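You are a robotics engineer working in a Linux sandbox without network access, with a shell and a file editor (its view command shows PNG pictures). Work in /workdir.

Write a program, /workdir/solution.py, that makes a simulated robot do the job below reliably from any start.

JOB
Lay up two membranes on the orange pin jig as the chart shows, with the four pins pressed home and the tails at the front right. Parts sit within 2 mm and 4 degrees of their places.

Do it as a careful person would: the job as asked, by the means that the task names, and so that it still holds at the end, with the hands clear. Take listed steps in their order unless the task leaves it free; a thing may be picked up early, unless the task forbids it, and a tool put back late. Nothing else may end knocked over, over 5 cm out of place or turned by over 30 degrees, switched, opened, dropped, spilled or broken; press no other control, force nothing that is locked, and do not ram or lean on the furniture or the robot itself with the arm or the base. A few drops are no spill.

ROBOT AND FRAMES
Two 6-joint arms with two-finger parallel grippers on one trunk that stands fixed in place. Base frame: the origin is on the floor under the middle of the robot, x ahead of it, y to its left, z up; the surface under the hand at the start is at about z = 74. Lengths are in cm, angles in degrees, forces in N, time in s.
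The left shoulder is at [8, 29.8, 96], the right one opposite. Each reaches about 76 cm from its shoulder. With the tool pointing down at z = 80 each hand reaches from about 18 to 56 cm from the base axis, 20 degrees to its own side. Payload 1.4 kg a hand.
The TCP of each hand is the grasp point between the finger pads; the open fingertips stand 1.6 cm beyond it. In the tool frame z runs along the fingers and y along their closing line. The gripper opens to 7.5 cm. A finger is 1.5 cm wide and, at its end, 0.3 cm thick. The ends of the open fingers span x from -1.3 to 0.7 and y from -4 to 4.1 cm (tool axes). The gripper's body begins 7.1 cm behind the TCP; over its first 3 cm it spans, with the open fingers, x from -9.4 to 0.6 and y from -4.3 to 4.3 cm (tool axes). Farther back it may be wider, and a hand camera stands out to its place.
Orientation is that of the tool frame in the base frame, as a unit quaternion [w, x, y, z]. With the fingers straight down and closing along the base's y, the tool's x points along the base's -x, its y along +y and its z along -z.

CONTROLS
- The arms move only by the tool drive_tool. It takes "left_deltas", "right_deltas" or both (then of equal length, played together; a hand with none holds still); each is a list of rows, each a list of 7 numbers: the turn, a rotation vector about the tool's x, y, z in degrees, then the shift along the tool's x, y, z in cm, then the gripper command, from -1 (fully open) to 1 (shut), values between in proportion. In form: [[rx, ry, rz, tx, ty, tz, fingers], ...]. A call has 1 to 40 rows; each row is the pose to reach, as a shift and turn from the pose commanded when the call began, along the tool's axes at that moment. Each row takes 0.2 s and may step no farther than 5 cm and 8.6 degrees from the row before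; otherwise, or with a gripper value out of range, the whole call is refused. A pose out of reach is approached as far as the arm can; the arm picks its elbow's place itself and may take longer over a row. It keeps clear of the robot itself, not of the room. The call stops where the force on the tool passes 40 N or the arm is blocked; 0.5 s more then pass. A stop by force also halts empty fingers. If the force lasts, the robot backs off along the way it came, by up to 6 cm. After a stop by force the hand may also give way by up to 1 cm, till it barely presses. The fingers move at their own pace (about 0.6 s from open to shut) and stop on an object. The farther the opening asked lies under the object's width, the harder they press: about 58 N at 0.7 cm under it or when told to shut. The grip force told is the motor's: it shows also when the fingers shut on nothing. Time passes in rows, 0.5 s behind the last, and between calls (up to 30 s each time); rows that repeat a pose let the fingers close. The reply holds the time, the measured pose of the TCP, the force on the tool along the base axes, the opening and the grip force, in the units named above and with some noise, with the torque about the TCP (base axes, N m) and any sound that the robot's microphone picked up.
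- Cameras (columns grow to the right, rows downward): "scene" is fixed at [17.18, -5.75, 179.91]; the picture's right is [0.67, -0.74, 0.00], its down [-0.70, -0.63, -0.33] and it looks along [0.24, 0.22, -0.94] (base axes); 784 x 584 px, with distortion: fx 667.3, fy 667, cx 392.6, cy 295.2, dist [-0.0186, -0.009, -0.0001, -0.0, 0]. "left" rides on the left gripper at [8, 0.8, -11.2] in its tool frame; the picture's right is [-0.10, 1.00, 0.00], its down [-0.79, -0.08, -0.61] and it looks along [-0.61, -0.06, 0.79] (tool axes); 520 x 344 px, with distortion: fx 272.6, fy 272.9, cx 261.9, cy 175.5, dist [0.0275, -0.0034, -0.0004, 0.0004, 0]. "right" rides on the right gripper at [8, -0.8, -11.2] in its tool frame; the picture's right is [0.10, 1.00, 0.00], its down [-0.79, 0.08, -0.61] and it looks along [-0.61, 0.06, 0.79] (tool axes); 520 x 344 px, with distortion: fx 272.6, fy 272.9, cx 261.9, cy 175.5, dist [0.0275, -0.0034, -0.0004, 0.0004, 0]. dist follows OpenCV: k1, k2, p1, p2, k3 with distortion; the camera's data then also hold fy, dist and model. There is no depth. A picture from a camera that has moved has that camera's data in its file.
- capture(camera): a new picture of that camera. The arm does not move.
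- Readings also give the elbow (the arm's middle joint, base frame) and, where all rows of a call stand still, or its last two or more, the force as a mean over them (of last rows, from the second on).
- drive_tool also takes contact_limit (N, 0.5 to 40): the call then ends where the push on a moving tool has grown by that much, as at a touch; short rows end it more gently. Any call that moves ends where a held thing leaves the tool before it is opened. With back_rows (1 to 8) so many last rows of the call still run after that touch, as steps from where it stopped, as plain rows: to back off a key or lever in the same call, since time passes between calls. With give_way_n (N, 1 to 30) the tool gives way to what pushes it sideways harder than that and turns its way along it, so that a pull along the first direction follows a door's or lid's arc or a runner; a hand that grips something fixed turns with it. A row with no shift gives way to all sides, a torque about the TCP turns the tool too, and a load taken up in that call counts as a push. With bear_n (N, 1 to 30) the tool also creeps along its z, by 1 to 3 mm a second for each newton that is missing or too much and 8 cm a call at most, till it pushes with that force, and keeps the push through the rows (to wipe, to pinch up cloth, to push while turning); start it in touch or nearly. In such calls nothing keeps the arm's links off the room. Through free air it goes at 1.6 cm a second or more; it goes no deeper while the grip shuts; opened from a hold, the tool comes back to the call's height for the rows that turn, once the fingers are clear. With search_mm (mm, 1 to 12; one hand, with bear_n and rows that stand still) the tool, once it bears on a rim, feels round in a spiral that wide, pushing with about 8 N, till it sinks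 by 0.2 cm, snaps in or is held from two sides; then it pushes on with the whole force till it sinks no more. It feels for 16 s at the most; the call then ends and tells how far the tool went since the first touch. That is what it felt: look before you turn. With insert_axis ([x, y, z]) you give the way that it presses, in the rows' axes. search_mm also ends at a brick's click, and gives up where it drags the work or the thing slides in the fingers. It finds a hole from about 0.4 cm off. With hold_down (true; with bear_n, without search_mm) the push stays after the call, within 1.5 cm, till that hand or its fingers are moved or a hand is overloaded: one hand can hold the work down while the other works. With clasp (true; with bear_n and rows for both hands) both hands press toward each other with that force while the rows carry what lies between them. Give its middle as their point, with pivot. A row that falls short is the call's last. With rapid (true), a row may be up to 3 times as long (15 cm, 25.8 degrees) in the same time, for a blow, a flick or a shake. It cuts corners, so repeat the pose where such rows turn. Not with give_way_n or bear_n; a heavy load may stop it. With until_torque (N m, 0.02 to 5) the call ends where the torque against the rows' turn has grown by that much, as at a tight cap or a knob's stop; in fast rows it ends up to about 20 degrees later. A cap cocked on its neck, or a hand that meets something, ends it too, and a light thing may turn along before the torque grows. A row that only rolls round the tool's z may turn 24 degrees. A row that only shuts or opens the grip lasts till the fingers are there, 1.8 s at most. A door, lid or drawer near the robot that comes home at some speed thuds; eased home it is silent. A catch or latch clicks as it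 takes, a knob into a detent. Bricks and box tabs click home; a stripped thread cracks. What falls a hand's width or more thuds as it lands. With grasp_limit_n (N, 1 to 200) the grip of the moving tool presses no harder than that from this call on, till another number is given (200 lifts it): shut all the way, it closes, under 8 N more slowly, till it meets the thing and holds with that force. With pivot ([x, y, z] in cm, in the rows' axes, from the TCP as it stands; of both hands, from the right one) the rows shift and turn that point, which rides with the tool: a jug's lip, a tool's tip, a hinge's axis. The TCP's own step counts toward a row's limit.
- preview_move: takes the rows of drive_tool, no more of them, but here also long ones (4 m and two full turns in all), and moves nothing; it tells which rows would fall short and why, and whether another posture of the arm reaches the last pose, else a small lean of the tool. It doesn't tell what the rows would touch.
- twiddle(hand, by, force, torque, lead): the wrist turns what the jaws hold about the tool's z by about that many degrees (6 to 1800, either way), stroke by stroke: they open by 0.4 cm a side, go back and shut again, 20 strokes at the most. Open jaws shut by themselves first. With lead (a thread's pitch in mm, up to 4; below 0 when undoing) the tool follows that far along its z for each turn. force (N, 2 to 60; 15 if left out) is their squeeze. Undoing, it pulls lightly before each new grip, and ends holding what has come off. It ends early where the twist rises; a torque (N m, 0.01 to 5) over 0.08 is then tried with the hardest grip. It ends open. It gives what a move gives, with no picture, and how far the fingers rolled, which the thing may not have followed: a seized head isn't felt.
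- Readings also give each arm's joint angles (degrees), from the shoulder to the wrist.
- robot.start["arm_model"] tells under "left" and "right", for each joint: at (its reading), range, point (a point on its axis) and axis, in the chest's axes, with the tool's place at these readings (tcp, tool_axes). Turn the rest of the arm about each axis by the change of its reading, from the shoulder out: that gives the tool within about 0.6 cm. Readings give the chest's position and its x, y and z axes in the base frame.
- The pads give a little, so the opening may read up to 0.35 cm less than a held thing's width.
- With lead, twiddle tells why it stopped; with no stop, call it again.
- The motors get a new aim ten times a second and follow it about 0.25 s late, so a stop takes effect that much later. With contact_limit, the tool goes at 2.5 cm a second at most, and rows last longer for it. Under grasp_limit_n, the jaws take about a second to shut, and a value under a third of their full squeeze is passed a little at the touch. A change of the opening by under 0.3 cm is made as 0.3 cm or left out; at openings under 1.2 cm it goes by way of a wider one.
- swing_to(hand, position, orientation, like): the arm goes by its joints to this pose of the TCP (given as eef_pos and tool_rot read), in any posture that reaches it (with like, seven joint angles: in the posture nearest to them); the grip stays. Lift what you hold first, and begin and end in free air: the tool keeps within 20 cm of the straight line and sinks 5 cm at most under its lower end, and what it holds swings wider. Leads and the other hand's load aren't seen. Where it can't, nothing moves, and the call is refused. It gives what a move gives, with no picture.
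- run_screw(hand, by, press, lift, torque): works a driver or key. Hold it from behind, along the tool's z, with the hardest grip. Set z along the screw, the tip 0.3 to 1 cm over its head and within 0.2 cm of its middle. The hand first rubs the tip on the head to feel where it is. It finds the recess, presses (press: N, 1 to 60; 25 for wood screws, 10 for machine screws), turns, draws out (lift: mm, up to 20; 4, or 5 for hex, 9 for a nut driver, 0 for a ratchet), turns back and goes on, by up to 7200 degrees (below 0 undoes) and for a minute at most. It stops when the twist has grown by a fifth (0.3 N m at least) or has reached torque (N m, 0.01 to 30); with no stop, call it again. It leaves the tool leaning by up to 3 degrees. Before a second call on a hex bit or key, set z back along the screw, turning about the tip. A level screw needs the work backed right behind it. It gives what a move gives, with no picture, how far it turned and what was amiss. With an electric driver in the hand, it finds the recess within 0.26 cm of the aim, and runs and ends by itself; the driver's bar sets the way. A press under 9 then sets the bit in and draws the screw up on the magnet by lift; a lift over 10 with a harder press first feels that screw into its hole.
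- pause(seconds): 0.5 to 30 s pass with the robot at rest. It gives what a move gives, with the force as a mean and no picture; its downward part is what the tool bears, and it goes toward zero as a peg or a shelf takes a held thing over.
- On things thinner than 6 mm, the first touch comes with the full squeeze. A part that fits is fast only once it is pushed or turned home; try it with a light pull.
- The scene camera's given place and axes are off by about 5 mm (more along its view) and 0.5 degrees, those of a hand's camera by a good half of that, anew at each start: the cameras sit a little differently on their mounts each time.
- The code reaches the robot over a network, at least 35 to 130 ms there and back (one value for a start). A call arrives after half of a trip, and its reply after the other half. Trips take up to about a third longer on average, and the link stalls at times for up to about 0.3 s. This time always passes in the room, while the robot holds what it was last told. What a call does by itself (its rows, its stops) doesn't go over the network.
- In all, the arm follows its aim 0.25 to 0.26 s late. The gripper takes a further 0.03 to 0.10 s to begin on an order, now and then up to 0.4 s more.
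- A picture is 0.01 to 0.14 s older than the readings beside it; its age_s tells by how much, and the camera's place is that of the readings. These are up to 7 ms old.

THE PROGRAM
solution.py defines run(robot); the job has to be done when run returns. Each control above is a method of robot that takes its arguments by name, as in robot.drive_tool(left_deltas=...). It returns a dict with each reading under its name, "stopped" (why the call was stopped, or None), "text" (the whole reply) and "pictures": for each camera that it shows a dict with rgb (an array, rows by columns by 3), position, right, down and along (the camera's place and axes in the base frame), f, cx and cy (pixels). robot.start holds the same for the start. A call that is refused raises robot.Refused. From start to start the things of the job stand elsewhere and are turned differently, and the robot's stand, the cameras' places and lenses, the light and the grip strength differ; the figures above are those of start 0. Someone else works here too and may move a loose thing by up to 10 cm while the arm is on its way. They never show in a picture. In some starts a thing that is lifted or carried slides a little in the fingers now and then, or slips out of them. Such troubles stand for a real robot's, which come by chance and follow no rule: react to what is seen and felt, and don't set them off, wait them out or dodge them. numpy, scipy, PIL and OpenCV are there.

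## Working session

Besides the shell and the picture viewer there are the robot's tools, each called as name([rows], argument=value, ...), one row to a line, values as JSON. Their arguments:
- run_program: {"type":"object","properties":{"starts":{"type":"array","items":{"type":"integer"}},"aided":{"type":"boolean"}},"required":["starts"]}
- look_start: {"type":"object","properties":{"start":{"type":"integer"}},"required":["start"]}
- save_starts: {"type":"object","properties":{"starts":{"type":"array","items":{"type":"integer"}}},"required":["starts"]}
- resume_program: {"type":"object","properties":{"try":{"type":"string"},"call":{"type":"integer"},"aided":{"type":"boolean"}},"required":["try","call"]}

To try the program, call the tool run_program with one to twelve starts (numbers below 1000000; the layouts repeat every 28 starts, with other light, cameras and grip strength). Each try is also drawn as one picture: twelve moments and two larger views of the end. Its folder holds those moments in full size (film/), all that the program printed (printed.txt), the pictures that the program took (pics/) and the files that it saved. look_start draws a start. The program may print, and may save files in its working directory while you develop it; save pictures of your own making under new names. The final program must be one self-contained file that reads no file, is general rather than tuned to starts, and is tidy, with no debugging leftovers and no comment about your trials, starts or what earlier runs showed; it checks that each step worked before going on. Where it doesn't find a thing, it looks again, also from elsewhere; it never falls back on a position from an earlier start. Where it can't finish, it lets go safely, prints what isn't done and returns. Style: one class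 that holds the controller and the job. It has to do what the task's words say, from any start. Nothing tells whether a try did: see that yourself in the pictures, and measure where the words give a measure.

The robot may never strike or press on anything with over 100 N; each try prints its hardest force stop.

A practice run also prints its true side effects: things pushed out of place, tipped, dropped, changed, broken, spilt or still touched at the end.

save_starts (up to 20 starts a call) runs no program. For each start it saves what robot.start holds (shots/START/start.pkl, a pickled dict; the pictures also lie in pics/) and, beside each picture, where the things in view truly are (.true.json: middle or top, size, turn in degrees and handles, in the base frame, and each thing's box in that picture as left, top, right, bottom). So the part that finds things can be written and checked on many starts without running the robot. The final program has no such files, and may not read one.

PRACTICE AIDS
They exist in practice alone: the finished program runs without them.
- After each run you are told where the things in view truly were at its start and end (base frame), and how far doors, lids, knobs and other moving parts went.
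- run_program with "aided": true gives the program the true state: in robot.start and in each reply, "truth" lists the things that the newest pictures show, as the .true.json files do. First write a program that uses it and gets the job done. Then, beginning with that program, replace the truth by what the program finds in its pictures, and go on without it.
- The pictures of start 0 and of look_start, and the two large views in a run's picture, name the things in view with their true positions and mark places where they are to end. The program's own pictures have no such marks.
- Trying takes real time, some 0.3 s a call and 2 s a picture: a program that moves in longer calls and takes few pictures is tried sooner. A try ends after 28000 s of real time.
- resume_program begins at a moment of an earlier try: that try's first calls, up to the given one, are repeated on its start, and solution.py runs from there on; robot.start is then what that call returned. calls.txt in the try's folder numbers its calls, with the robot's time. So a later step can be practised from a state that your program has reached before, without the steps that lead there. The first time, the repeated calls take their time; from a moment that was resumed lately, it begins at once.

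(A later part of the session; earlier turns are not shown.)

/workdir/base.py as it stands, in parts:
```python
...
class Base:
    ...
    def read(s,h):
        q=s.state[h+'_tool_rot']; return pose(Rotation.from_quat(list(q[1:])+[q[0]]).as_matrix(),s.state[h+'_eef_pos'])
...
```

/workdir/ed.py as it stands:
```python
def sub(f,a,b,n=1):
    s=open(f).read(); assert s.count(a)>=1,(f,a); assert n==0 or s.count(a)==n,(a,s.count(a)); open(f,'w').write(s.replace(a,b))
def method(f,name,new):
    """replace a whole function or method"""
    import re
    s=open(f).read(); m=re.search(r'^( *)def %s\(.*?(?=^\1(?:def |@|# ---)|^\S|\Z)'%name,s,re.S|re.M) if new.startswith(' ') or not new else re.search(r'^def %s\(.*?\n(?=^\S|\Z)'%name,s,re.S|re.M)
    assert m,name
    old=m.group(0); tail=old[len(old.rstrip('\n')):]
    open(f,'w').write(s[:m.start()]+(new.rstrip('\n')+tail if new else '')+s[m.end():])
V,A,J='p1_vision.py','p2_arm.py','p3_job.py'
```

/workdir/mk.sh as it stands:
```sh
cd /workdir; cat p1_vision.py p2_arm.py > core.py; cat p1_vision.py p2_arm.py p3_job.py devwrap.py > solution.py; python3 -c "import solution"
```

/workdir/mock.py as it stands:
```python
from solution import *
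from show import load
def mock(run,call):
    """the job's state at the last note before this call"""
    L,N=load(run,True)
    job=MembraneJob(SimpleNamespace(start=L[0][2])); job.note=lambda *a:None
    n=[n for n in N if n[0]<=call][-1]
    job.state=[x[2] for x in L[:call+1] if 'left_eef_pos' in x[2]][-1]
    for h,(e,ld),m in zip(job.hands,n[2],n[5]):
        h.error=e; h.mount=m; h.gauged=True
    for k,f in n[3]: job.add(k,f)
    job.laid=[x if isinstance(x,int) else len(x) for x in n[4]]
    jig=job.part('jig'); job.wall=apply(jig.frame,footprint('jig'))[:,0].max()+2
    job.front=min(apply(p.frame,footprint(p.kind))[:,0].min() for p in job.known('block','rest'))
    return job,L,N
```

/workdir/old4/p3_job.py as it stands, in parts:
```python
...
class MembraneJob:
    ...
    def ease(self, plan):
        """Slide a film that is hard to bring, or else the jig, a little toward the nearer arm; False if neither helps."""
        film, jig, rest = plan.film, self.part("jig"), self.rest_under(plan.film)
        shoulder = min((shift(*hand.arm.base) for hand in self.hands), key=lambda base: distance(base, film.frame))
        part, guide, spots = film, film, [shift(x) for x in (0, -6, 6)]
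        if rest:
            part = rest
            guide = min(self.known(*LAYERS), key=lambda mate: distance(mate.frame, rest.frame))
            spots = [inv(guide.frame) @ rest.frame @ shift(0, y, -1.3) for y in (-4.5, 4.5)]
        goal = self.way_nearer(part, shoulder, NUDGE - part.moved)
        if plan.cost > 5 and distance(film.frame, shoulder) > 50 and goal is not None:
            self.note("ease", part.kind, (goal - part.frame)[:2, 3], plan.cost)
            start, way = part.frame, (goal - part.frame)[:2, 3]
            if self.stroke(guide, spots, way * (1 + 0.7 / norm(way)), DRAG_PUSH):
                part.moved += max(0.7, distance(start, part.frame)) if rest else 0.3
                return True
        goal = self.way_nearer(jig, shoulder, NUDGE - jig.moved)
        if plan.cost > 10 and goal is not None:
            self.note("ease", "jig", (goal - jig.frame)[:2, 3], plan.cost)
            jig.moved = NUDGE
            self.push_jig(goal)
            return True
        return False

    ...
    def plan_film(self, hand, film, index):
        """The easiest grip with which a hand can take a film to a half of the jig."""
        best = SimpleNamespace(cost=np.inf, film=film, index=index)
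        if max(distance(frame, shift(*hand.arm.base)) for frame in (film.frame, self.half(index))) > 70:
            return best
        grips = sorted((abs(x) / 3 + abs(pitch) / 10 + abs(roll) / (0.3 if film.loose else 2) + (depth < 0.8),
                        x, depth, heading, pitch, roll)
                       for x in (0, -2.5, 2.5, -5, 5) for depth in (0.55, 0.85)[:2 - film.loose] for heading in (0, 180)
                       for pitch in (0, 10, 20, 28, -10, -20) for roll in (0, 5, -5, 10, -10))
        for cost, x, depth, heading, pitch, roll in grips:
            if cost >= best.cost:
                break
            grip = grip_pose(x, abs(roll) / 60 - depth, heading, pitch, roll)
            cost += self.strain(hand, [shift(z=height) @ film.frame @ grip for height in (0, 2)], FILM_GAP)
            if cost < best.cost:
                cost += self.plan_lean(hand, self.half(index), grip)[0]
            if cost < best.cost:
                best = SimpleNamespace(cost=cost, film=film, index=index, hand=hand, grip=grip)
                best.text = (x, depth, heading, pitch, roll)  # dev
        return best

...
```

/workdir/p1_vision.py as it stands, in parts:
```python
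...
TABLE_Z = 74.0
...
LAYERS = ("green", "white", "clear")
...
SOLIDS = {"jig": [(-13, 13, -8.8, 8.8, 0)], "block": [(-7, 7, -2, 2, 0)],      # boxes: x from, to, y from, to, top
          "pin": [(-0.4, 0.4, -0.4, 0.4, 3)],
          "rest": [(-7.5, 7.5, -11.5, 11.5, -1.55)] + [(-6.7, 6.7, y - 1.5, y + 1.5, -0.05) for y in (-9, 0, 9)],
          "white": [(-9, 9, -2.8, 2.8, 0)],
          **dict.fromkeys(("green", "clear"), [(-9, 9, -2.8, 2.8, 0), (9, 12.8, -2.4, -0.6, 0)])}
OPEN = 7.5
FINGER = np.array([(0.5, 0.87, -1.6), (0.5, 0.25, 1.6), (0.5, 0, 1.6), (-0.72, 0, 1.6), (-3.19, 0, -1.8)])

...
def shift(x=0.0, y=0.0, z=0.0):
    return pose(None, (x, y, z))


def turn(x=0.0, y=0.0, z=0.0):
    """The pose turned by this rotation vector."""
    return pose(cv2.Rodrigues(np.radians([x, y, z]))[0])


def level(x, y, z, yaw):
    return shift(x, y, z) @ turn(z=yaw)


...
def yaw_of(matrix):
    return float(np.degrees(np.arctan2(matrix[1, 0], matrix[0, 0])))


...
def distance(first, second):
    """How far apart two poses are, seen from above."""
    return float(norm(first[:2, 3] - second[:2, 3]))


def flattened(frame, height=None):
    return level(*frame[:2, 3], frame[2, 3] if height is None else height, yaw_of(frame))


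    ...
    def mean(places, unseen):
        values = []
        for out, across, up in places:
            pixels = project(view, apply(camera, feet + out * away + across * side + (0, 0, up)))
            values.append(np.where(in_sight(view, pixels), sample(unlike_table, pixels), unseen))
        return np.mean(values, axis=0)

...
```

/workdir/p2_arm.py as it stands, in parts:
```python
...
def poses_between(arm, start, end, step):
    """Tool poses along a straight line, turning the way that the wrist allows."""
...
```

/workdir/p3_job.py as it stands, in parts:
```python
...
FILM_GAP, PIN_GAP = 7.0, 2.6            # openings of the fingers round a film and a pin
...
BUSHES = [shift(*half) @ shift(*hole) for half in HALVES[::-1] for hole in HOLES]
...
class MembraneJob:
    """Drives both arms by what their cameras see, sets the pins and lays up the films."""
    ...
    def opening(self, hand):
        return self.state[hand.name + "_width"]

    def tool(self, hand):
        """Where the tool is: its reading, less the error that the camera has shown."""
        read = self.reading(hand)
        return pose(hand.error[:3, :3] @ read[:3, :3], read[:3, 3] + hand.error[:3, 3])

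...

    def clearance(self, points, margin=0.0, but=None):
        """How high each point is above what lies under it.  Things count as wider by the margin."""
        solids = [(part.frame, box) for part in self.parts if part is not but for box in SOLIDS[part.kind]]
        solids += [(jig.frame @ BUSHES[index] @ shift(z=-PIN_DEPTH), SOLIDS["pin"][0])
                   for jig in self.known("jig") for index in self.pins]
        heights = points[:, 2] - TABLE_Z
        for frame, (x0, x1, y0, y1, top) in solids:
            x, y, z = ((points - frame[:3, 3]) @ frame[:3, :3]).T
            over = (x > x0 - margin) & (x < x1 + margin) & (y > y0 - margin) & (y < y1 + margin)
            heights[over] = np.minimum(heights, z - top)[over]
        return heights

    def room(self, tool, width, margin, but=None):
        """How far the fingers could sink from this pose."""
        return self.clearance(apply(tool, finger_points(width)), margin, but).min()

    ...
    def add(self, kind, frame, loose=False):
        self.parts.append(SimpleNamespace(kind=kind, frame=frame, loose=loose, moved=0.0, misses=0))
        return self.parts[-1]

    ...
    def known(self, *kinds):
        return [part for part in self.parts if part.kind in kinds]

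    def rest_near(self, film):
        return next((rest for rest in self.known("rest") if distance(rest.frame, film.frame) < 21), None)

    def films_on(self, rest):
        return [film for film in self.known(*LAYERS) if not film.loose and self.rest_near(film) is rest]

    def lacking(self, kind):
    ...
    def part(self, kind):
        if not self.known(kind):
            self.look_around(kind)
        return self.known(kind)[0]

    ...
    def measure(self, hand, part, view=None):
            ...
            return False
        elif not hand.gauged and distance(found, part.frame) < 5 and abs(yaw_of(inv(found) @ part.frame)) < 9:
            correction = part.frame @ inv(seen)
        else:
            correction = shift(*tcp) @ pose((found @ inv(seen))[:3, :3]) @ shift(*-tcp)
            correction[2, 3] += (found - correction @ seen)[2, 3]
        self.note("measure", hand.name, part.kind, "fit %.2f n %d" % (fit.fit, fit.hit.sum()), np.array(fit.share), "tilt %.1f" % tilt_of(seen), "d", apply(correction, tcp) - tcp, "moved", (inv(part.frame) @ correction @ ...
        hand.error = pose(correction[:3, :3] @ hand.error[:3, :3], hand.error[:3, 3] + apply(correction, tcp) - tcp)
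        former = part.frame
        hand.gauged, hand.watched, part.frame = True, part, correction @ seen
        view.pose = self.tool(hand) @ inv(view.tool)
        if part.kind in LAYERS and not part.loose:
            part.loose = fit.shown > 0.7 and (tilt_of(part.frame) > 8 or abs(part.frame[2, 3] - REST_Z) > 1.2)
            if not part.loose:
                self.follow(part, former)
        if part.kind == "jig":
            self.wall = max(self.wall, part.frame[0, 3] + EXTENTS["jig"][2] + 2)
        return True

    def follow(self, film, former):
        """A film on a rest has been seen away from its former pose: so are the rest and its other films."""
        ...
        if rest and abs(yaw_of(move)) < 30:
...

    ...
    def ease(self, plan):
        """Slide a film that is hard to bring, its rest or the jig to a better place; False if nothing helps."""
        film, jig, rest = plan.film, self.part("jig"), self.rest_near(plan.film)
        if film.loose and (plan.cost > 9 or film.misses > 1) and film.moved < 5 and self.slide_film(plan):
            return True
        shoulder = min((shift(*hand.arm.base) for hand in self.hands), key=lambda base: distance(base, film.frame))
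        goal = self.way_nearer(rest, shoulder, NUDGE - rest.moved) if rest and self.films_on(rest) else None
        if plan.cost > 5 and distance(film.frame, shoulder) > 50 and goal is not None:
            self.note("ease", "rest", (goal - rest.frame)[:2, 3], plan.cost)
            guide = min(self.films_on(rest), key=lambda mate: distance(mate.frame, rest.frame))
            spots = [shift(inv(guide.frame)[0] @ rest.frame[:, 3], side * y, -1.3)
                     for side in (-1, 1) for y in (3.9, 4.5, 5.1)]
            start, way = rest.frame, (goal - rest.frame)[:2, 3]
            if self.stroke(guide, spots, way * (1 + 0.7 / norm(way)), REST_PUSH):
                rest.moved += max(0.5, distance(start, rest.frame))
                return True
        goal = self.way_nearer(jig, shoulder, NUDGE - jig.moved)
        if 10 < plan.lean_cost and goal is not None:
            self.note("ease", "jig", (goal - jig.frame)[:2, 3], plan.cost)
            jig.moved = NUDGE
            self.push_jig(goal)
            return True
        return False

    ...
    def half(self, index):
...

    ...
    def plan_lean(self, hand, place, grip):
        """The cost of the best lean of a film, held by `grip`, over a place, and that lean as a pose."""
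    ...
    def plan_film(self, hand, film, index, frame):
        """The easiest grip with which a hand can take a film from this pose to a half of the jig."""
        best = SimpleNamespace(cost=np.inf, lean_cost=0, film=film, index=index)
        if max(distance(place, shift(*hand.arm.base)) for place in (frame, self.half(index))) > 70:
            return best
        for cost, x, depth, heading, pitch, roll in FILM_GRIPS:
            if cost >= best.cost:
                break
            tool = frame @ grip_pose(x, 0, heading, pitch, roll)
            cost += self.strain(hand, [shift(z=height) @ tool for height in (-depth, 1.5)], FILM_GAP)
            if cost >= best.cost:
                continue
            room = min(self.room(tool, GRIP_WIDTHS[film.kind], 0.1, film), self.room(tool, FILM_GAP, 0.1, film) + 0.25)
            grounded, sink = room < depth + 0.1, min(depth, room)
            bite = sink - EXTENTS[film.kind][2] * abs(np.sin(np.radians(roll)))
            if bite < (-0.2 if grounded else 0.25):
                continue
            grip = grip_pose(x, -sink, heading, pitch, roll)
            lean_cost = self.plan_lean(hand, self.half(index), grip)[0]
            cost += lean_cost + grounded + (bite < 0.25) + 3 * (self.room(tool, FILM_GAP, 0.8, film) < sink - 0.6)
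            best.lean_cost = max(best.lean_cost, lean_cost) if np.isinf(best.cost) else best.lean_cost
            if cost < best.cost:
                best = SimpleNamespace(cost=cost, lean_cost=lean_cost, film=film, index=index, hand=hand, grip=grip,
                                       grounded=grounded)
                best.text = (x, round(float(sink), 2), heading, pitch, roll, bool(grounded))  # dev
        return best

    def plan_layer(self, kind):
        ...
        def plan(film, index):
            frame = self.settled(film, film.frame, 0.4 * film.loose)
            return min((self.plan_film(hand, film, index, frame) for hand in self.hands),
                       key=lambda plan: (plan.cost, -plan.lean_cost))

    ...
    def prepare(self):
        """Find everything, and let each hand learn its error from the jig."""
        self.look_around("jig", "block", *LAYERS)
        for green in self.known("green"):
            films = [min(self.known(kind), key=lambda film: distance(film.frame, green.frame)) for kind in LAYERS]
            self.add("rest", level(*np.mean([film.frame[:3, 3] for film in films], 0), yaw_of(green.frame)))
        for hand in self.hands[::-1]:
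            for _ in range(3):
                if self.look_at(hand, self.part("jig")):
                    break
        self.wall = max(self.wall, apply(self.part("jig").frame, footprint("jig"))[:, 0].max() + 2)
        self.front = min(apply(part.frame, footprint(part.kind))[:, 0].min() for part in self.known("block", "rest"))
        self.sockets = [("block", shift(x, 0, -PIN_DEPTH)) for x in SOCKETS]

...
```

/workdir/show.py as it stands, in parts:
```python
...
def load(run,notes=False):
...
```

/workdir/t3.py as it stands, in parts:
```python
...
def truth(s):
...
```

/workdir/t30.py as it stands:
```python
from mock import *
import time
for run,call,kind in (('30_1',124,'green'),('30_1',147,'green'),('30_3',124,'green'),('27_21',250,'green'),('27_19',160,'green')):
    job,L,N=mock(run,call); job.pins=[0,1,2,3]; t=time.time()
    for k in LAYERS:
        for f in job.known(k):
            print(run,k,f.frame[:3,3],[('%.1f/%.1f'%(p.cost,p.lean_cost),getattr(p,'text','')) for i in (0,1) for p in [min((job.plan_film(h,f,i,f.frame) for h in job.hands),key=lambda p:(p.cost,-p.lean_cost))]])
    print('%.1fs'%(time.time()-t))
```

```bash
cd /workdir && python3 - <<'E'
from t3 import *
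worst=0
for s in range(28):
    T=truth(s); J=[W for k,W in T if k=='jig']
    R={}
    for c in ['scene','left','right']:
        for t in json.load(open(f'shots/{s}/pics/000_{c}.true.json'))['things']:
            if t['name']=='film rest': R[tuple(t['centre'])]=level(*t['centre'],t['yaw'])
    for k,W in T:
        if k in LAYERS and R:
            m=min((inv(r)@W for r in R.values()),key=lambda m:norm(m[:2,3]))
            if norm(m[:2,3])<15:
                e=max(abs(m[0,3]),abs((m[1,3]+4.5)%9-4.5),abs(yaw_of(m))/5); worst=max(worst,e)
print(worst)
E
python3 - <<'E'
import sys; sys.path.insert(0,'/workdir')
import os; os.chdir('/workdir')
from ed import *
method(J,'clearance','''    def clearance(self, points, margin=0.0, but=None):
        """How high each point is above what lies under it.  Things count as wider by the margin."""
        solids = [(part.frame, box) for part in self.parts if part is not but for box in SOLIDS[part.kind]]
        solids += [(jig.frame @ BUSHES[index], HOME_PIN) for jig in self.known("jig") for index in self.pins]
        frames, boxes = (np.array(column) for column in zip(*solids))
        x, y, z = ((points - frames[:, None, :3, 3]) @ frames[:, :3, :3]).T
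        x0, x1, y0, y1, top = boxes.T
        over = (x > x0 - margin) & (x < x1 + margin) & (y > y0 - margin) & (y < y1 + margin)
        return np.minimum(np.where(over, z - top, np.inf).min(1), points[:, 2] - TABLE_Z)
''')
sub(V,'''OPEN = 7.5
''','''HOME_PIN = (-0.4, 0.4, -0.4, 0.4, 2)
RIB_PITCH = 9.0                         # of the films on a rest
OPEN = 7.5
''')
method(J,'follow','''    def follow(self, film):
        """A film on its rest shows where the rest and the other films on it are."""
        rest = film.rest
        if (inv(rest.frame @ film.rib) @ film.frame)[0, 0] < 0:
            film.rib = film.rib @ turn(z=180)
        rest.frame = flattened(film.frame) @ inv(film.rib)
        for other in self.films_on(rest):
            other.frame = other.frame if other is film else rest.frame @ other.rib
''')
sub(J,'self.follow(part, former)','self.follow(part)')
sub(J,'''        former = part.frame
''','')
sub(J,'''        if part.kind in LAYERS and not part.loose:
            part.loose =''','''        if part.rest and not part.loose:
            part.loose =''')
sub(J,'loose=loose, moved=0.0, misses=0)','loose=loose, rest=None, moved=0.0, misses=0)')
method(J,'films_on','''    def films_on(self, rest):
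        return [film for film in self.known(*LAYERS) if film.rest is rest and not film.loose]
''')
sub(J,'''            self.add("rest", level(*np.mean([film.frame[:3, 3] for film in films], 0), yaw_of(green.frame)))
''','''            middle = np.median([(inv(green.frame) @ film.frame)[1, 3] for film in films])
            rest = self.add("rest", green.frame @ shift(y=RIB_PITCH * round(middle / RIB_PITCH)))
            for film in films:
                place = inv(rest.frame) @ film.frame
                film.rib = level(0, RIB_PITCH * round(place[1, 3] / RIB_PITCH), 0, 180 * (place[0, 0] < 0))
                film.rest, film.loose = rest, distance(place, film.rib) > 3
            self.follow(green)
''')
E
cd /workdir; python3 - <<'E'
s=open('mock.py').read()
s=s.replace("    jig=job.part('jig')","""    for f in job.known(*LAYERS):
        r=job.rest_near(f)
        if r is not None:
            p=inv(r.frame)@f.frame; f.rib=level(0,9*round(p[1,3]/9),0,0); f.rest=r; f.frame=r.frame@f.rib
    jig=job.part('jig')""")
open('mock.py','w').write(s)
E
sh mk.sh; python3 t30.py | tail -13
```

```text
0.15243411665345974
30_3 clear [ 44.29 -21.18  76.05] [('2.0/0.0', (0, 0.85, 180, 20, 0, False)), ('4.4/0.8', (2.5, 0.85, 180, 28, 0, False))]
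4.3s
27_21 white [57.98 54.08 76.05] [('inf/0.0', ''), ('inf/0.0', '')]
27_21 white [ 45.73 -11.8   76.05] [('5.5/0.0', (-5, 0.85, 0, 28, 0, False)), ('6.2/0.7', (-5, 0.85, 0, 28, 0, False))]
27_21 clear [ 54.71 -12.48  76.05] [('9.3/3.8', (5, 0.55, 180, 28, 0, False)), ('inf/inf', '')]
27_21 clear [40.76 48.84 76.05] [('0.0/0.0', (0, 0.85, 0, 0, 0, False)), ('1.7/1.7', (0, 0.85, 180, 0, 0, False))]
11.0s
27_19 green [ 58.71 -20.47  76.05] [('8.7/0.4', (0, 0.85, 180, 28, 5, False)), ('13.4/2.9', (5, 0.79, 180, 28, 10, True))]
27_19 white [58.09 44.4  76.05] [('5.7/0.6', (0, 0.85, 0, 0, 10, False)), ('5.7/0.6', (0, 0.85, 0, 0, 10, False))]
27_19 white [ 40.72 -20.18  76.05] [('3.2/0.4', (0, 0.85, 180, 28, 0, False)), ('8.7/0.4', (-5, 0.85, 0, 28, 5, False))]
27_19 clear [40.37 41.24 76.05] [('0.0/0.0', (0, 0.85, 0, 0, 0, False)), ('0.1/0.1', (0, 0.85, 180, 0, 0, False))]
27_19 clear [ 49.71 -20.33  76.05] [('3.2/0.4', (0, 0.85, 180, 28, 0, False)), ('11.5/3.6', (5, 0.55, 180, 28, 5, False))]
11.0s
```

```bash
cd /workdir && python3 - <<'E'
from ed import *
sub(J,'if 10 < plan.lean_cost and goal','if plan.cost > 10 and goal')
sub(J,'cost=np.inf, lean_cost=0, film','cost=np.inf, film')
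sub(J,'''            lean_cost = self.plan_lean(hand, self.half(index), grip)[0]
            cost += lean_cost + grounded + (bite < 0.25) + 3 * (self.room(tool, FILM_GAP, 0.8, film) < sink - 0.6)
            best.lean_cost = max(best.lean_cost, lean_cost) if np.isinf(best.cost) else best.lean_cost
            if cost < best.cost:
                best = SimpleNamespace(cost=cost, lean_cost=lean_cost, film=film, index=index, hand=hand, grip=grip,
                                       grounded=grounded)
''','''            cost += grounded + (bite < 0.25) + 3 * (self.room(tool, FILM_GAP, 0.8, film) < sink - 0.6)
            cost += self.plan_lean(hand, self.half(index), grip)[0] if cost < best.cost else 0
            if cost < best.cost:
                best = SimpleNamespace(cost=cost, film=film, index=index, hand=hand, grip=grip, grounded=grounded)
''')
sub(J,'''            return min((self.plan_film(hand, film, index, frame) for hand in self.hands),
                       key=lambda plan: (plan.cost, -plan.lean_cost))''','''            return min((self.plan_film(hand, film, index, frame) for hand in self.hands), key=lambda plan: plan.cost)''')
E
sh mk.sh
cat > chk.py <<'E'
"""python3 chk.py RUN : judge the end state of aided runs from the log's last truth, and list events"""
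import sys,glob,re,numpy as np
for f in sorted(glob.glob('/workdir/runs/%03d_start*'%int(sys.argv[1])),key=lambda f:int(f.split('start')[1])):
    L=open(f+'/out.txt').read().split('\n'); ev=[]; n=0
    for l in L:
        w=l.split()
        if len(w)<2: continue
        if w[0].isdigit(): n=int(w[0])
        if w[1] in('slipped','empty','slide','dropped','lying'): ev.append('%s:%s'%(w[0],w[1]+('-'+w[2] if w[1] in('slipped','dropped') else '')))
        elif w[1]=='ease': ev.append('%s:ease-%s'%(w[0],w[2]))
        elif w[1]=='measure' and w[2]=='failed': ev.append(w[0]+':mf')
        elif w[1]=='pressed' and w[2]=='False': ev.append(w[0]+':nosnap')
        elif w[1]=='laid' and ('[]' in l): ev.append(w[0]+':notlaid')
        elif w[0]=='#' and 'out of reach' in l: ev.append(w[1]+':oor')
        elif w[0]=='#' and 'force' in l and 'bears' not in l: ev.append(w[1]+':FORCE')
        elif l.startswith(('Not','Trace')): ev.append(l[:60])
    print(f.split('/')[-1],n,L[-2],'pecks',sum(' pecked' in l for l in L),'plans',sum(' film plan' in l for l in L),' '.join(ev[:30]))
E
```

```text
(no output)
```

run_program(starts=[2,1,16,22,23,24], aided=true)

```text
start 2: the program ran to its end; ended at 888 s after 645 calls; force stops 0; side effects: none; picture: runs/031_start2/film.png
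truly, at the start (base frame, cm): pin jig middle [52.9, 2.2, 74.6], turned 103.0 degrees; clear keypad film middle [37.5, 29.6, 76.0], turned -83.0 degrees; green keypad film middle [46.4, 30.6, 76.0], turned -83.0 degrees; white spacer film middle [55.2, 33.6, 76.0], turned -83.0 degrees; white spacer film middle [33.4, -27.0, 76.0], turned -83.0 degrees; clear keypad film middle [42.6, -27.8, 76.0], turned -83.0 degrees; green keypad film middle [51.5, -26.7, 76.0], turned -83.0 degrees; register pin middle [32.2, 10.4, 75.7], turned -82.0 degrees; register pin middle [32.7, 7.1, 75.7], turned -82.0 degrees; register pin middle [33.2, 3.7, 75.7], turned -82.0 degrees; register pin middle [36.8, -9.1, 75.5], turned -173.0 degrees; pin block middle [32.9, 5.4, 74.6], turned -82.0 degrees; film rest middle [42.3, -25.9, 75.0], turned -83.0 degrees; film rest middle [46.2, 32.5, 75.0], turned -83.0 degrees
truly, at the end (base frame, cm): pin jig middle [51.0, 2.9, 74.6], turned -90.0 degrees; clear keypad film middle [55.3, 2.2, 75.4], turned -90.0 degrees; green keypad film middle [55.3, 2.2, 75.2], turned -90.0 degrees; white spacer film middle [55.2, 4.0, 75.3], turned -90.0 degrees; white spacer film middle [46.9, 4.1, 75.3], turned -90.0 degrees; clear keypad film middle [46.9, 2.2, 75.4], turned -90.0 degrees; green keypad film middle [46.9, 2.2, 75.2], turned -90.0 degrees; register pin middle [48.2, 12.0, 75.7], turned 93.0 degrees; register pin middle [56.5, -3.9, 75.7], turned 52.0 degrees; register pin middle [56.6, 11.9, 75.7], turned 106.0 degrees; register pin middle [48.1, -3.8, 75.7], turned 21.0 degrees; door lever middle [8.9, 72.2, 102.1], turned to -0.0 degrees (shut 0.0, open 40.0); film rest middle [46.2, 32.5, 75.0], turned -83.0 degrees; film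 rest middle [42.4, -26.1, 75.0], turned -84.0 degrees
truly, parts that move: door lever turns from 0 (shut) to 40 (open) degrees: -0 at the start, -0 to -0 on the way, -0 at the end

start 1: the program ran to its end; ended at 424 s after 305 calls; force stops 0; side effects: none; picture: runs/031_start1/film.png
truly, at the start (base frame, cm): pin jig middle [53.5, -1.0, 74.6], turned -90.0 degrees; clear keypad film middle [38.1, 28.1, 76.0], turned -82.0 degrees; green keypad film middle [47.0, 29.4, 76.0], turned -82.0 degrees; white spacer film middle [55.7, 32.5, 76.0], turned -82.0 degrees; white spacer film middle [41.7, -27.5, 76.0], turned -99.0 degrees; clear keypad film middle [50.3, -30.9, 76.0], turned -99.0 degrees; green keypad film middle [59.1, -32.4, 76.0], turned -99.0 degrees; register pin middle [37.2, 6.4, 75.7], turned -95.0 degrees; register pin middle [37.0, 3.0, 75.7], turned -95.0 degrees; register pin middle [36.7, -0.4, 75.7], turned -95.0 degrees; register pin middle [36.4, -3.8, 75.7], turned -95.0 degrees; pin block middle [36.8, 1.3, 74.6], turned -95.0 degrees; film rest middle [50.6, -29.0, 75.0], turned -99.0 degrees; film rest middle [46.8, 31.3, 75.0], turned -82.0 degrees
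truly, at the end (base frame, cm): pin jig middle [53.6, -1.0, 74.6], turned -90.0 degrees; clear keypad film middle [57.7, -1.7, 75.4], turned -90.0 degrees; green keypad film middle [49.4, -1.7, 75.2], turned -90.0 degrees; white spacer film middle [57.7, 0.2, 75.3], turned -90.0 degrees; white spacer film middle [49.3, 0.2, 75.3], turned -90.0 degrees; clear keypad film middle [49.4, -1.7, 75.4], turned -90.0 degrees; green keypad film middle [57.7, -1.7, 75.2], turned -90.0 degrees; register pin middle [59.1, 8.1, 75.7], turned -110.0 degrees; register pin middle [50.7, 8.1, 75.7], turned -107.0 degrees; register pin middle [50.6, -7.7, 75.7], turned -67.0 degrees; register pin middle [59.0, -7.7, 75.7], turned -67.0 degrees; film rest middle [44.4, 31.2, 75.0], turned -82.0 degrees; film rest middle [47.9, -29.0, 75.0], turned -100.0 degrees
truly, parts that move: door turns from 0 (shut) to 100 (open) degrees: 0 at the start, 0 to 0 on the way, 0 at the end

start 16: the program ran to its end; ended at 406 s after 292 calls; force stops 0; side effects: none; picture: runs/031_start16/film.png
truly, at the start (base frame, cm): pin jig middle [38.5, 9.0, 74.6], turned -90.0 degrees; clear keypad film middle [21.9, 37.2, 76.0], turned -96.0 degrees; green keypad film middle [30.9, 36.2, 76.0], turned -96.0 degrees; white spacer film middle [40.0, 37.2, 76.0], turned -96.0 degrees; white spacer film middle [24.1, -20.8, 76.0], turned -71.0 degrees; clear keypad film middle [33.2, -19.7, 76.0], turned -71.0 degrees; green keypad film middle [41.7, -16.8, 76.0], turned -71.0 degrees; register pin middle [22.2, 14.7, 75.7], turned -85.0 degrees; register pin middle [22.5, 11.3, 75.7], turned -85.0 degrees; register pin middle [22.8, 7.9, 75.7], turned -85.0 degrees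; register pin middle [23.1, 4.5, 75.7], turned -85.0 degrees; film rest middle [32.6, -17.9, 75.0], turned -71.0 degrees; pin block middle [22.7, 9.6, 74.6], turned -85.0 degrees; film rest middle [31.1, 38.1, 75.0], turned -96.0 degrees; lay-up chart middle [60.8, 15.3, 87.3], turned -90.0 degrees
truly, at the end (base frame, cm): pin jig middle [38.5, 9.0, 74.6], turned -90.0 degrees; clear keypad film middle [42.8, 8.3, 75.4], turned -90.0 degrees; green keypad film middle [42.8, 8.3, 75.2], turned -90.0 degrees; white spacer film middle [42.8, 10.2, 75.3], turned -90.0 degrees; white spacer film middle [34.3, 10.2, 75.3], turned -90.0 degrees; clear keypad film middle [34.3, 8.3, 75.4], turned -90.0 degrees; green keypad film middle [34.4, 8.3, 75.2], turned -90.0 degrees; register pin middle [35.7, 2.3, 75.7], turned -84.0 degrees; register pin middle [44.0, 18.1, 75.7], turned -24.0 degrees; register pin middle [35.7, 18.1, 75.7], turned -24.0 degrees; register pin middle [44.1, 2.3, 75.7], turned -33.0 degrees; film rest middle [31.0, 38.1, 75.0], turned -96.0 degrees; film rest middle [32.6, -17.9, 75.0], turned -71.0 degrees; pin block middle [22.6, 9.7, 74.6], turned -85.0 degrees

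start 22: the program ran to its end; ended at 387 s after 297 calls; force stops 0; side effects: none; picture: runs/031_start22/film.png
truly, at the start (base frame, cm): pin jig middle [48.5, 4.0, 74.6], turned -90.0 degrees; clear keypad film middle [41.3, 36.0, 76.0], turned -114.0 degrees; green keypad film middle [49.5, 32.3, 76.0], turned -114.0 degrees; white spacer film middle [58.5, 30.4, 76.0], turned -114.0 degrees; white spacer film middle [40.1, -22.3, 76.0], turned -121.0 degrees; clear keypad film middle [46.8, -28.5, 76.0], turned -121.0 degrees; green keypad film middle [54.6, -33.1, 76.0], turned -121.0 degrees; register pin middle [31.6, 5.0, 75.7], turned -73.0 degrees; register pin middle [32.6, 1.7, 75.7], turned -73.0 degrees; register pin middle [33.7, -1.5, 75.7], turned -73.0 degrees; register pin middle [34.7, -4.8, 75.7], turned -73.0 degrees; pin block middle [33.1, 0.1, 74.6], turned -73.0 degrees; film rest middle [47.8, -26.8, 75.0], turned -121.0 degrees; film rest middle [50.3, 34.1, 75.0], turned -114.0 degrees
truly, at the end (base frame, cm): pin jig middle [48.8, 4.1, 74.6], turned -90.0 degrees; clear keypad film middle [53.0, 3.4, 75.4], turned -90.0 degrees; green keypad film middle [53.0, 3.4, 75.2], turned -90.0 degrees; white spacer film middle [44.5, 5.3, 75.3], turned -90.0 degrees; white spacer film middle [53.0, 5.3, 75.3], turned -90.0 degrees; clear keypad film middle [44.6, 3.4, 75.4], turned -90.0 degrees; green keypad film middle [44.6, 3.4, 75.2], turned -90.0 degrees; register pin middle [54.3, 13.2, 75.7], turned -107.0 degrees; register pin middle [45.9, 13.2, 75.7], turned -109.0 degrees; register pin middle [45.9, -2.6, 75.7], turned -54.0 degrees; register pin middle [54.3, -2.6, 75.7], turned -71.0 degrees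; film rest middle [50.3, 34.1, 75.0], turned -114.0 degrees; film rest middle [47.8, -26.8, 75.0], turned -121.0 degrees

start 23: the program ran to its end; ended at 346 s after 257 calls; force stops 0; side effects: none; picture: runs/031_start23/film.png
truly, at the start (base frame, cm): pin jig middle [48.5, 19.0, 74.6], turned -90.0 degrees; clear keypad film middle [37.9, 52.0, 76.0], turned -106.0 degrees; green keypad film middle [46.6, 49.5, 76.0], turned -106.0 degrees; white spacer film middle [55.7, 48.8, 76.0], turned -106.0 degrees; white spacer film middle [37.1, -12.6, 76.0], turned -74.0 degrees; clear keypad film middle [46.3, -12.0, 76.0], turned -74.0 degrees; green keypad film middle [54.9, -9.5, 76.0], turned -74.0 degrees; register pin middle [35.3, 16.6, 75.7], turned -98.0 degrees; register pin middle [34.8, 13.2, 75.7], turned -98.0 degrees; register pin middle [34.3, 9.9, 75.7], turned -98.0 degrees; register pin middle [33.9, 6.5, 75.7], turned -98.0 degrees; pin block middle [34.6, 11.6, 74.6], turned -98.0 degrees; film rest middle [45.8, -10.1, 75.0], turned -74.0 degrees; film rest middle [47.1, 51.3, 75.0], turned -106.0 degrees; lay-up chart middle [73.7, 10.9, 87.3], turned -86.0 degrees
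truly, at the end (base frame, cm): pin jig middle [48.5, 18.9, 74.6], turned -90.0 degrees; clear keypad film middle [52.7, 18.2, 75.4], turned -90.0 degrees; green keypad film middle [52.7, 18.2, 75.2], turned -90.0 degrees; white spacer film middle [44.2, 20.1, 75.3], turned -90.0 degrees; white spacer film middle [52.7, 20.2, 75.3], turned -90.0 degrees; clear keypad film middle [44.3, 18.2, 75.4], turned -90.0 degrees; green keypad film middle [44.3, 18.2, 75.2], turned -90.0 degrees; register pin middle [54.0, 28.1, 75.7], turned -91.0 degrees; register pin middle [54.0, 12.2, 75.7], turned -102.0 degrees; register pin middle [45.6, 12.2, 75.7], turned -117.0 degrees; register pin middle [45.6, 28.0, 75.7], turned -90.0 degrees; film rest middle [47.1, 51.3, 75.0], turned -106.0 degrees; pin block middle [34.5, 11.6, 74.6], turned -98.0 degrees; digital scale middle [64.8, -65.0, 96.9], turned -90.0 degrees

start 24: the program ran to its end; ended at 363 s after 273 calls; force stops 0; side effects: none; picture: runs/031_start24/film.png
truly, at the start (base frame, cm): pin jig middle [45.8, 7.0, 74.6], turned -90.0 degrees; clear keypad film middle [31.0, 33.7, 76.0], turned -88.0 degrees; green keypad film middle [40.0, 34.0, 76.0], turned -88.0 degrees; white spacer film middle [49.0, 36.2, 76.0], turned -88.0 degrees; white spacer film middle [37.3, -19.0, 76.0], turned -114.0 degrees; clear keypad film middle [44.7, -24.5, 76.0], turned -114.0 degrees; green keypad film middle [52.9, -28.2, 76.0], turned -114.0 degrees; register pin middle [30.8, 8.1, 75.7], turned -85.0 degrees; register pin middle [31.1, 4.7, 75.7], turned -85.0 degrees; register pin middle [31.4, 1.4, 75.7], turned -85.0 degrees; register pin middle [31.6, -2.0, 75.7], turned -85.0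 degrees; pin block middle [31.2, 3.0, 74.6], turned -85.0 degrees; film rest middle [45.5, -22.7, 75.0], turned -114.0 degrees; film rest middle [40.0, 35.9, 75.0], turned -88.0 degrees; lay-up chart middle [68.8, 13.6, 87.3], turned -83.0 degrees
truly, at the end (base frame, cm): pin jig middle [45.9, 7.0, 74.6], turned -90.0 degrees; clear keypad film middle [50.1, 6.3, 75.4], turned -90.0 degrees; green keypad film middle [50.1, 6.3, 75.2], turned -90.0 degrees; white spacer film middle [50.1, 8.2, 75.3], turned -90.0 degrees; white spacer film middle [41.6, 8.2, 75.3], turned -90.0 degrees; clear keypad film middle [41.6, 6.3, 75.4], turned -90.0 degrees; green keypad film middle [41.6, 6.3, 75.2], turned -90.0 degrees; register pin middle [51.4, 16.1, 75.7], turned -108.0 degrees; register pin middle [51.3, 0.3, 75.7], turned -72.0 degrees; register pin middle [43.0, 16.1, 75.7], turned -100.0 degrees; register pin middle [42.9, 0.3, 75.7], turned -117.0 degrees; film rest middle [40.0, 35.9, 75.0], turned -88.0 degrees; film rest middle [45.5, -22.7, 75.0], turned -114.0 degrees
```

```bash
cd /workdir && python3 chk.py 31 && cat > mkfinal.py <<'E'
import re
text=''.join(open(f).read() for f in ('p1_vision.py','p2_arm.py','p3_job.py'))
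lines=[l for l in text.split('\n') if not re.match(r'\s*self\.note\(',l) and not l.endswith('# dev')]
open('final.py','w').write('\n'.join(lines))
print(len(lines),'lines; long:',[i+1 for i,l in enumerate(lines) if len(l)>120])
E
python3 mkfinal.py; python3 -c "import final"; python3 -m pyflakes final.py 2>&1 | head
cat > stress.py <<'E'

# ---- practice only: let things fall at a random point of their first carry
DROP=@KINDS@
_drive=MembraneJob.drive
def _stress(self,hand,goal=None,width=None,step=3.5,wait=0,**o):
    if not hasattr(self,'rng'):
        self.rng=np.random.default_rng(int(abs(self.robot.start['left_eef_pos'][0]*100+self.robot.start['right_eef_pos'][1]*1000))+@SEED@); self.done=set()
    ld=hand.load
    if ld and ld.kind in DROP and goal is not None and not o:
        key=(ld.kind,sum(self.laid),len(self.pins))
        if key not in self.done and not hasattr(ld,'left'): ld.left=int(self.rng.integers(@LO@,@HI@)); self.done.add(key)
        if hasattr(ld,'left'):
            path=poses_between(hand.arm,self.tool(hand),goal,step)
            if len(path)>=ld.left:
                _drive(self,hand,path[ld.left-1],None,step)
                if hand.load:
                    hand.load=None; w=self.opening(hand); _drive(self,hand,None,min(OPEN,w+1.2),wait=2); hand.load=ld
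                    self.note('dropped',ld.kind,(self.tool(hand)@ld.frame)[:3,3]); _drive(self,hand,None,0,wait=3)
                    if hand.load: del ld.left
                return
            ld.left-=len(path)
    _drive(self,hand,goal,width,step,wait,**o)
MembraneJob.drive=_stress
E
cat > mks.sh <<'E'
# sh mks.sh KINDS SEED LO HI
cd /workdir; sh mk.sh; sed "s/@KINDS@/$1/; s/@SEED@/$2/; s/@LO@/$3/; s/@HI@/$4/" stress.py >> solution.py; python3 -c "import solution"
E
sh mks.sh LAYERS 0 3 19
```

```text
031_start1 303 cpu 82 pecks 7 plans 6 155:ease-rest 213:ease-rest
031_start2 643 cpu 133 pecks 9 plans 6 24:empty 345:mf 351:mf 372:mf 376:mf 462:mf 466:mf
031_start16 290 cpu 82 pecks 6 plans 7 212:oor 214:oor
031_start22 295 cpu 63 pecks 7 plans 7 
031_start23 255 cpu 76 pecks 5 plans 6 
031_start24 271 cpu 58 pecks 7 plans 7 
1490 lines; long: [565, 1084]
python3.13: No module named pyflakes
```

run_program(starts=[26,27,3,8], aided=true)

```text
start 26: the program ran to its end; ended at 735 s after 449 calls; force stops 0; side effects: none; picture: runs/032_start26/film.png
truly, at the start (base frame, cm): pin jig middle [38.5, 9.0, 74.6], turned -90.0 degrees; clear keypad film middle [31.5, 35.2, 76.0], turned -74.0 degrees; green keypad film middle [40.2, 37.7, 76.0], turned -74.0 degrees; white spacer film middle [48.3, 41.9, 76.0], turned -74.0 degrees; white spacer film middle [32.8, -20.6, 76.0], turned -96.0 degrees; clear keypad film middle [41.6, -23.3, 76.0], turned -96.0 degrees; green keypad film middle [50.6, -24.2, 76.0], turned -96.0 degrees; register pin middle [23.5, 9.7, 75.7], turned -88.0 degrees; register pin middle [23.6, 6.3, 75.7], turned -88.0 degrees; register pin middle [23.7, 2.9, 75.7], turned -88.0 degrees; register pin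 middle [23.8, -0.5, 75.7], turned -88.0 degrees; film rest middle [41.8, -21.5, 75.0], turned -96.0 degrees; film rest middle [39.7, 39.5, 75.0], turned -74.0 degrees; pin block middle [23.6, 4.6, 74.6], turned -88.0 degrees; lay-up chart middle [66.5, 10.0, 87.3], turned -91.0 degrees
truly, at the end (base frame, cm): pin jig middle [38.1, 8.9, 74.6], turned -91.0 degrees; clear keypad film middle [42.4, 8.1, 75.4], turned -91.0 degrees; green keypad film middle [42.3, 8.1, 75.2], turned -91.0 degrees; white spacer film middle [42.4, 10.0, 75.3], turned -91.0 degrees; white spacer film middle [34.0, 10.1, 75.3], turned -91.0 degrees; clear keypad film middle [34.0, 8.2, 75.4], turned -91.0 degrees; green keypad film middle [33.9, 8.2, 75.2], turned -91.0 degrees; register pin middle [35.3, 18.0, 75.7], turned -35.0 degrees; register pin middle [35.2, 2.2, 75.7], turned -53.0 degrees; register pin middle [43.6, 2.1, 75.7], turned -53.0 degrees; register pin middle [43.7, 17.9, 75.7], turned -34.0 degrees; film rest middle [39.8, 39.6, 75.0], turned -74.0 degrees; film rest middle [41.8, -21.5, 75.0], turned -96.0 degrees; digital scale middle [54.8, -75.0, 96.9], turned -90.0 degrees

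start 27: the program ran to its end; ended at 732 s after 435 calls; force stops 0; side effects: none; picture: runs/032_start27/film.png
truly, at the start (base frame, cm): pin jig middle [48.5, 14.0, 74.6], turned -90.0 degrees; clear keypad film middle [38.8, 47.9, 76.0], turned -126.0 degrees; green keypad film middle [46.1, 42.5, 76.0], turned -126.0 degrees; white spacer film middle [54.4, 38.7, 76.0], turned -126.0 degrees; white spacer film middle [41.2, -18.4, 76.0], turned -81.0 degrees; clear keypad film middle [50.4, -18.9, 76.0], turned -81.0 degrees; green keypad film middle [59.3, -17.5, 76.0], turned -81.0 degrees; register pin middle [34.8, 12.1, 75.7], turned -107.0 degrees; register pin middle [33.8, 8.8, 75.7], turned -107.0 degrees; register pin middle [32.8, 5.6, 75.7], turned -107.0 degrees; register pin middle [31.8, 2.3, 75.7], turned -107.0 degrees; pin block middle [33.3, 7.2, 74.6], turned -107.0 degrees; film rest middle [47.2, 44.1, 75.0], turned -126.0 degrees; film rest middle [50.1, -17.0, 75.0], turned -81.0 degrees; lay-up chart middle [74.2, 17.2, 87.3], turned -89.0 degrees
truly, at the end (base frame, cm): pin jig middle [46.3, 14.4, 74.6], turned -83.0 degrees; clear keypad film middle [37.8, 49.6, 76.0], turned -130.0 degrees; green keypad film middle [50.6, 14.2, 75.2], turned -83.0 degrees; white spacer film middle [47.5, 25.1, 75.3], turned -123.0 degrees; white spacer film middle [38.9, -18.9, 76.0], turned -81.0 degrees; clear keypad film middle [47.4, -19.6, 76.0], turned -81.0 degrees; green keypad film middle [42.2, 13.2, 75.2], turned -83.0 degrees; register pin middle [50.6, 24.1, 75.9], turned -80.0 degrees; register pin middle [52.6, 8.4, 75.7], turned -102.0 degrees; register pin middle [42.3, 23.1, 75.7], turned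 -82.0 degrees; register pin middle [44.2, 7.4, 75.7], turned -111.0 degrees; film rest middle [45.8, 45.4, 75.0], turned -131.0 degrees; door lever middle [8.9, 82.2, 102.1], turned to -0.0 degrees (shut 0.0, open 40.0); film rest middle [47.8, -17.5, 75.0], turned -81.0 degrees
truly, parts that move: door lever turns from 0 (shut) to 40 (open) degrees: -0 at the start, -0 to -0 on the way, -0 at the end
Not finished: a white film could not be laid

start 3: the program ran to its end; ended at 294 s after 210 calls; force stops 0; side effects: none; picture: runs/032_start3/film.png
truly, at the start (base frame, cm): pin jig middle [43.5, 9.0, 74.6], turned -90.0 degrees; clear keypad film middle [29.4, 36.8, 76.0], turned -89.0 degrees; green keypad film middle [38.4, 36.9, 76.0], turned -89.0 degrees; white spacer film middle [47.4, 39.0, 76.0], turned -89.0 degrees; white spacer film middle [36.1, -18.6, 76.0], turned -103.0 degrees; clear keypad film middle [44.4, -22.5, 76.0], turned -103.0 degrees; green keypad film middle [53.2, -24.6, 76.0], turned -103.0 degrees; register pin middle [29.2, 17.0, 75.7], turned -87.0 degrees; register pin middle [29.3, 13.6, 75.7], turned -87.0 degrees; register pin middle [29.5, 10.2, 75.7], turned -87.0 degrees; register pin middle [29.7, 6.8, 75.7], turned -87.0 degrees; pin block middle [29.4, 11.9, 74.6], turned -87.0 degrees; film rest middle [38.4, 38.8, 75.0], turned -89.0 degrees; film rest middle [44.9, -20.7, 75.0], turned -103.0 degrees; lay-up chart middle [71.7, 17.2, 87.3], turned -87.0 degrees; digital scale middle [59.8, -75.0, 96.9], turned -90.0 degrees
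truly, at the end (base frame, cm): pin jig middle [43.5, 9.0, 74.6], turned -90.0 degrees; clear keypad film middle [29.4, 36.8, 76.0], turned -89.0 degrees; green keypad film middle [47.8, 8.3, 75.2], turned -90.0 degrees; white spacer film middle [47.4, 39.0, 76.0], turned -89.0 degrees; white spacer film middle [36.1, -18.6, 76.0], turned -103.0 degrees; clear keypad film middle [44.4, -22.5, 76.0], turned -103.0 degrees; green keypad film middle [42.5, 2.2, 76.4], turned -90.0 degrees; register pin middle [40.6, 2.3, 75.7], turned -79.0 degrees; register pin middle [49.0, 18.1, 75.7], turned -66.0 degrees; register pin middle [49.0, 2.3, 75.7], turned -77.0 degrees; register pin middle [40.6, 18.1, 75.7], turned -62.0 degrees; film rest middle [38.4, 38.8, 75.0], turned -89.0 degrees; film rest middle [44.9, -20.7, 75.0], turned -103.0 degrees; pin block middle [29.3, 12.0, 74.6], turned -87.0 degrees; door lever middle [3.9, 77.2, 102.1], turned to -0.0 degrees (shut 0.0, open 40.0)
truly, parts that move: door lever turns from 0 (shut) to 40 (open) degrees: -0 at the start, -0 to -0 on the way, -0 at the end
Not finished: could not find: green

start 8: the program ran to its end; ended at 438 s after 338 calls; force stops 0; side effects: none; picture: runs/032_start8/film.png
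truly, at the start (base frame, cm): pin jig middle [43.5, -1.0, 74.6], turned -90.0 degrees; clear keypad film middle [34.3, 27.7, 76.0], turned -101.0 degrees; green keypad film middle [43.1, 26.1, 76.0], turned -101.0 degrees; white spacer film middle [52.3, 26.3, 76.0], turned -101.0 degrees; white spacer film middle [28.7, -26.7, 76.0], turned -93.0 degrees; clear keypad film middle [37.6, -29.0, 76.0], turned -93.0 degrees; green keypad film middle [46.6, -29.5, 76.0], turned -93.0 degrees; register pin middle [30.8, 8.0, 75.7], turned -91.0 degrees; register pin middle [30.7, 4.6, 75.7], turned -91.0 degrees; register pin middle [30.7, 1.2, 75.7], turned -91.0 degrees; register pin middle [30.7, -2.2, 75.7], turned -91.0 degrees; pin block middle [30.7, 2.9, 74.6], turned -91.0 degrees; film rest middle [37.7, -27.1, 75.0], turned -93.0 degrees; film rest middle [43.5, 27.9, 75.0], turned -101.0 degrees; lay-up chart middle [69.9, -0.6, 87.3], turned -88.0 degrees
truly, at the end (base frame, cm): pin jig middle [43.5, -1.0, 74.6], turned -90.0 degrees; clear keypad film middle [47.7, -1.7, 75.4], turned -90.0 degrees; green keypad film middle [47.7, -1.8, 75.2], turned -90.0 degrees; white spacer film middle [47.8, 0.1, 75.3], turned -90.0 degrees; white spacer film middle [39.3, 0.2, 75.3], turned -90.0 degrees; clear keypad film middle [39.3, -1.7, 75.4], turned -90.0 degrees; green keypad film middle [39.3, -1.7, 75.2], turned -90.0 degrees; register pin middle [49.0, -7.7, 75.7], turned -61.0 degrees; register pin middle [49.0, 8.1, 75.7], turned -116.0 degrees; register pin middle [40.6, 8.1, 75.7], turned -87.0 degrees; register pin middle [40.6, -7.7, 75.7], turned -92.0 degrees; film rest middle [37.7, -27.1, 75.0], turned -93.0 degrees; film rest middle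 [43.4, 27.9, 75.0], turned -101.0 degrees
```

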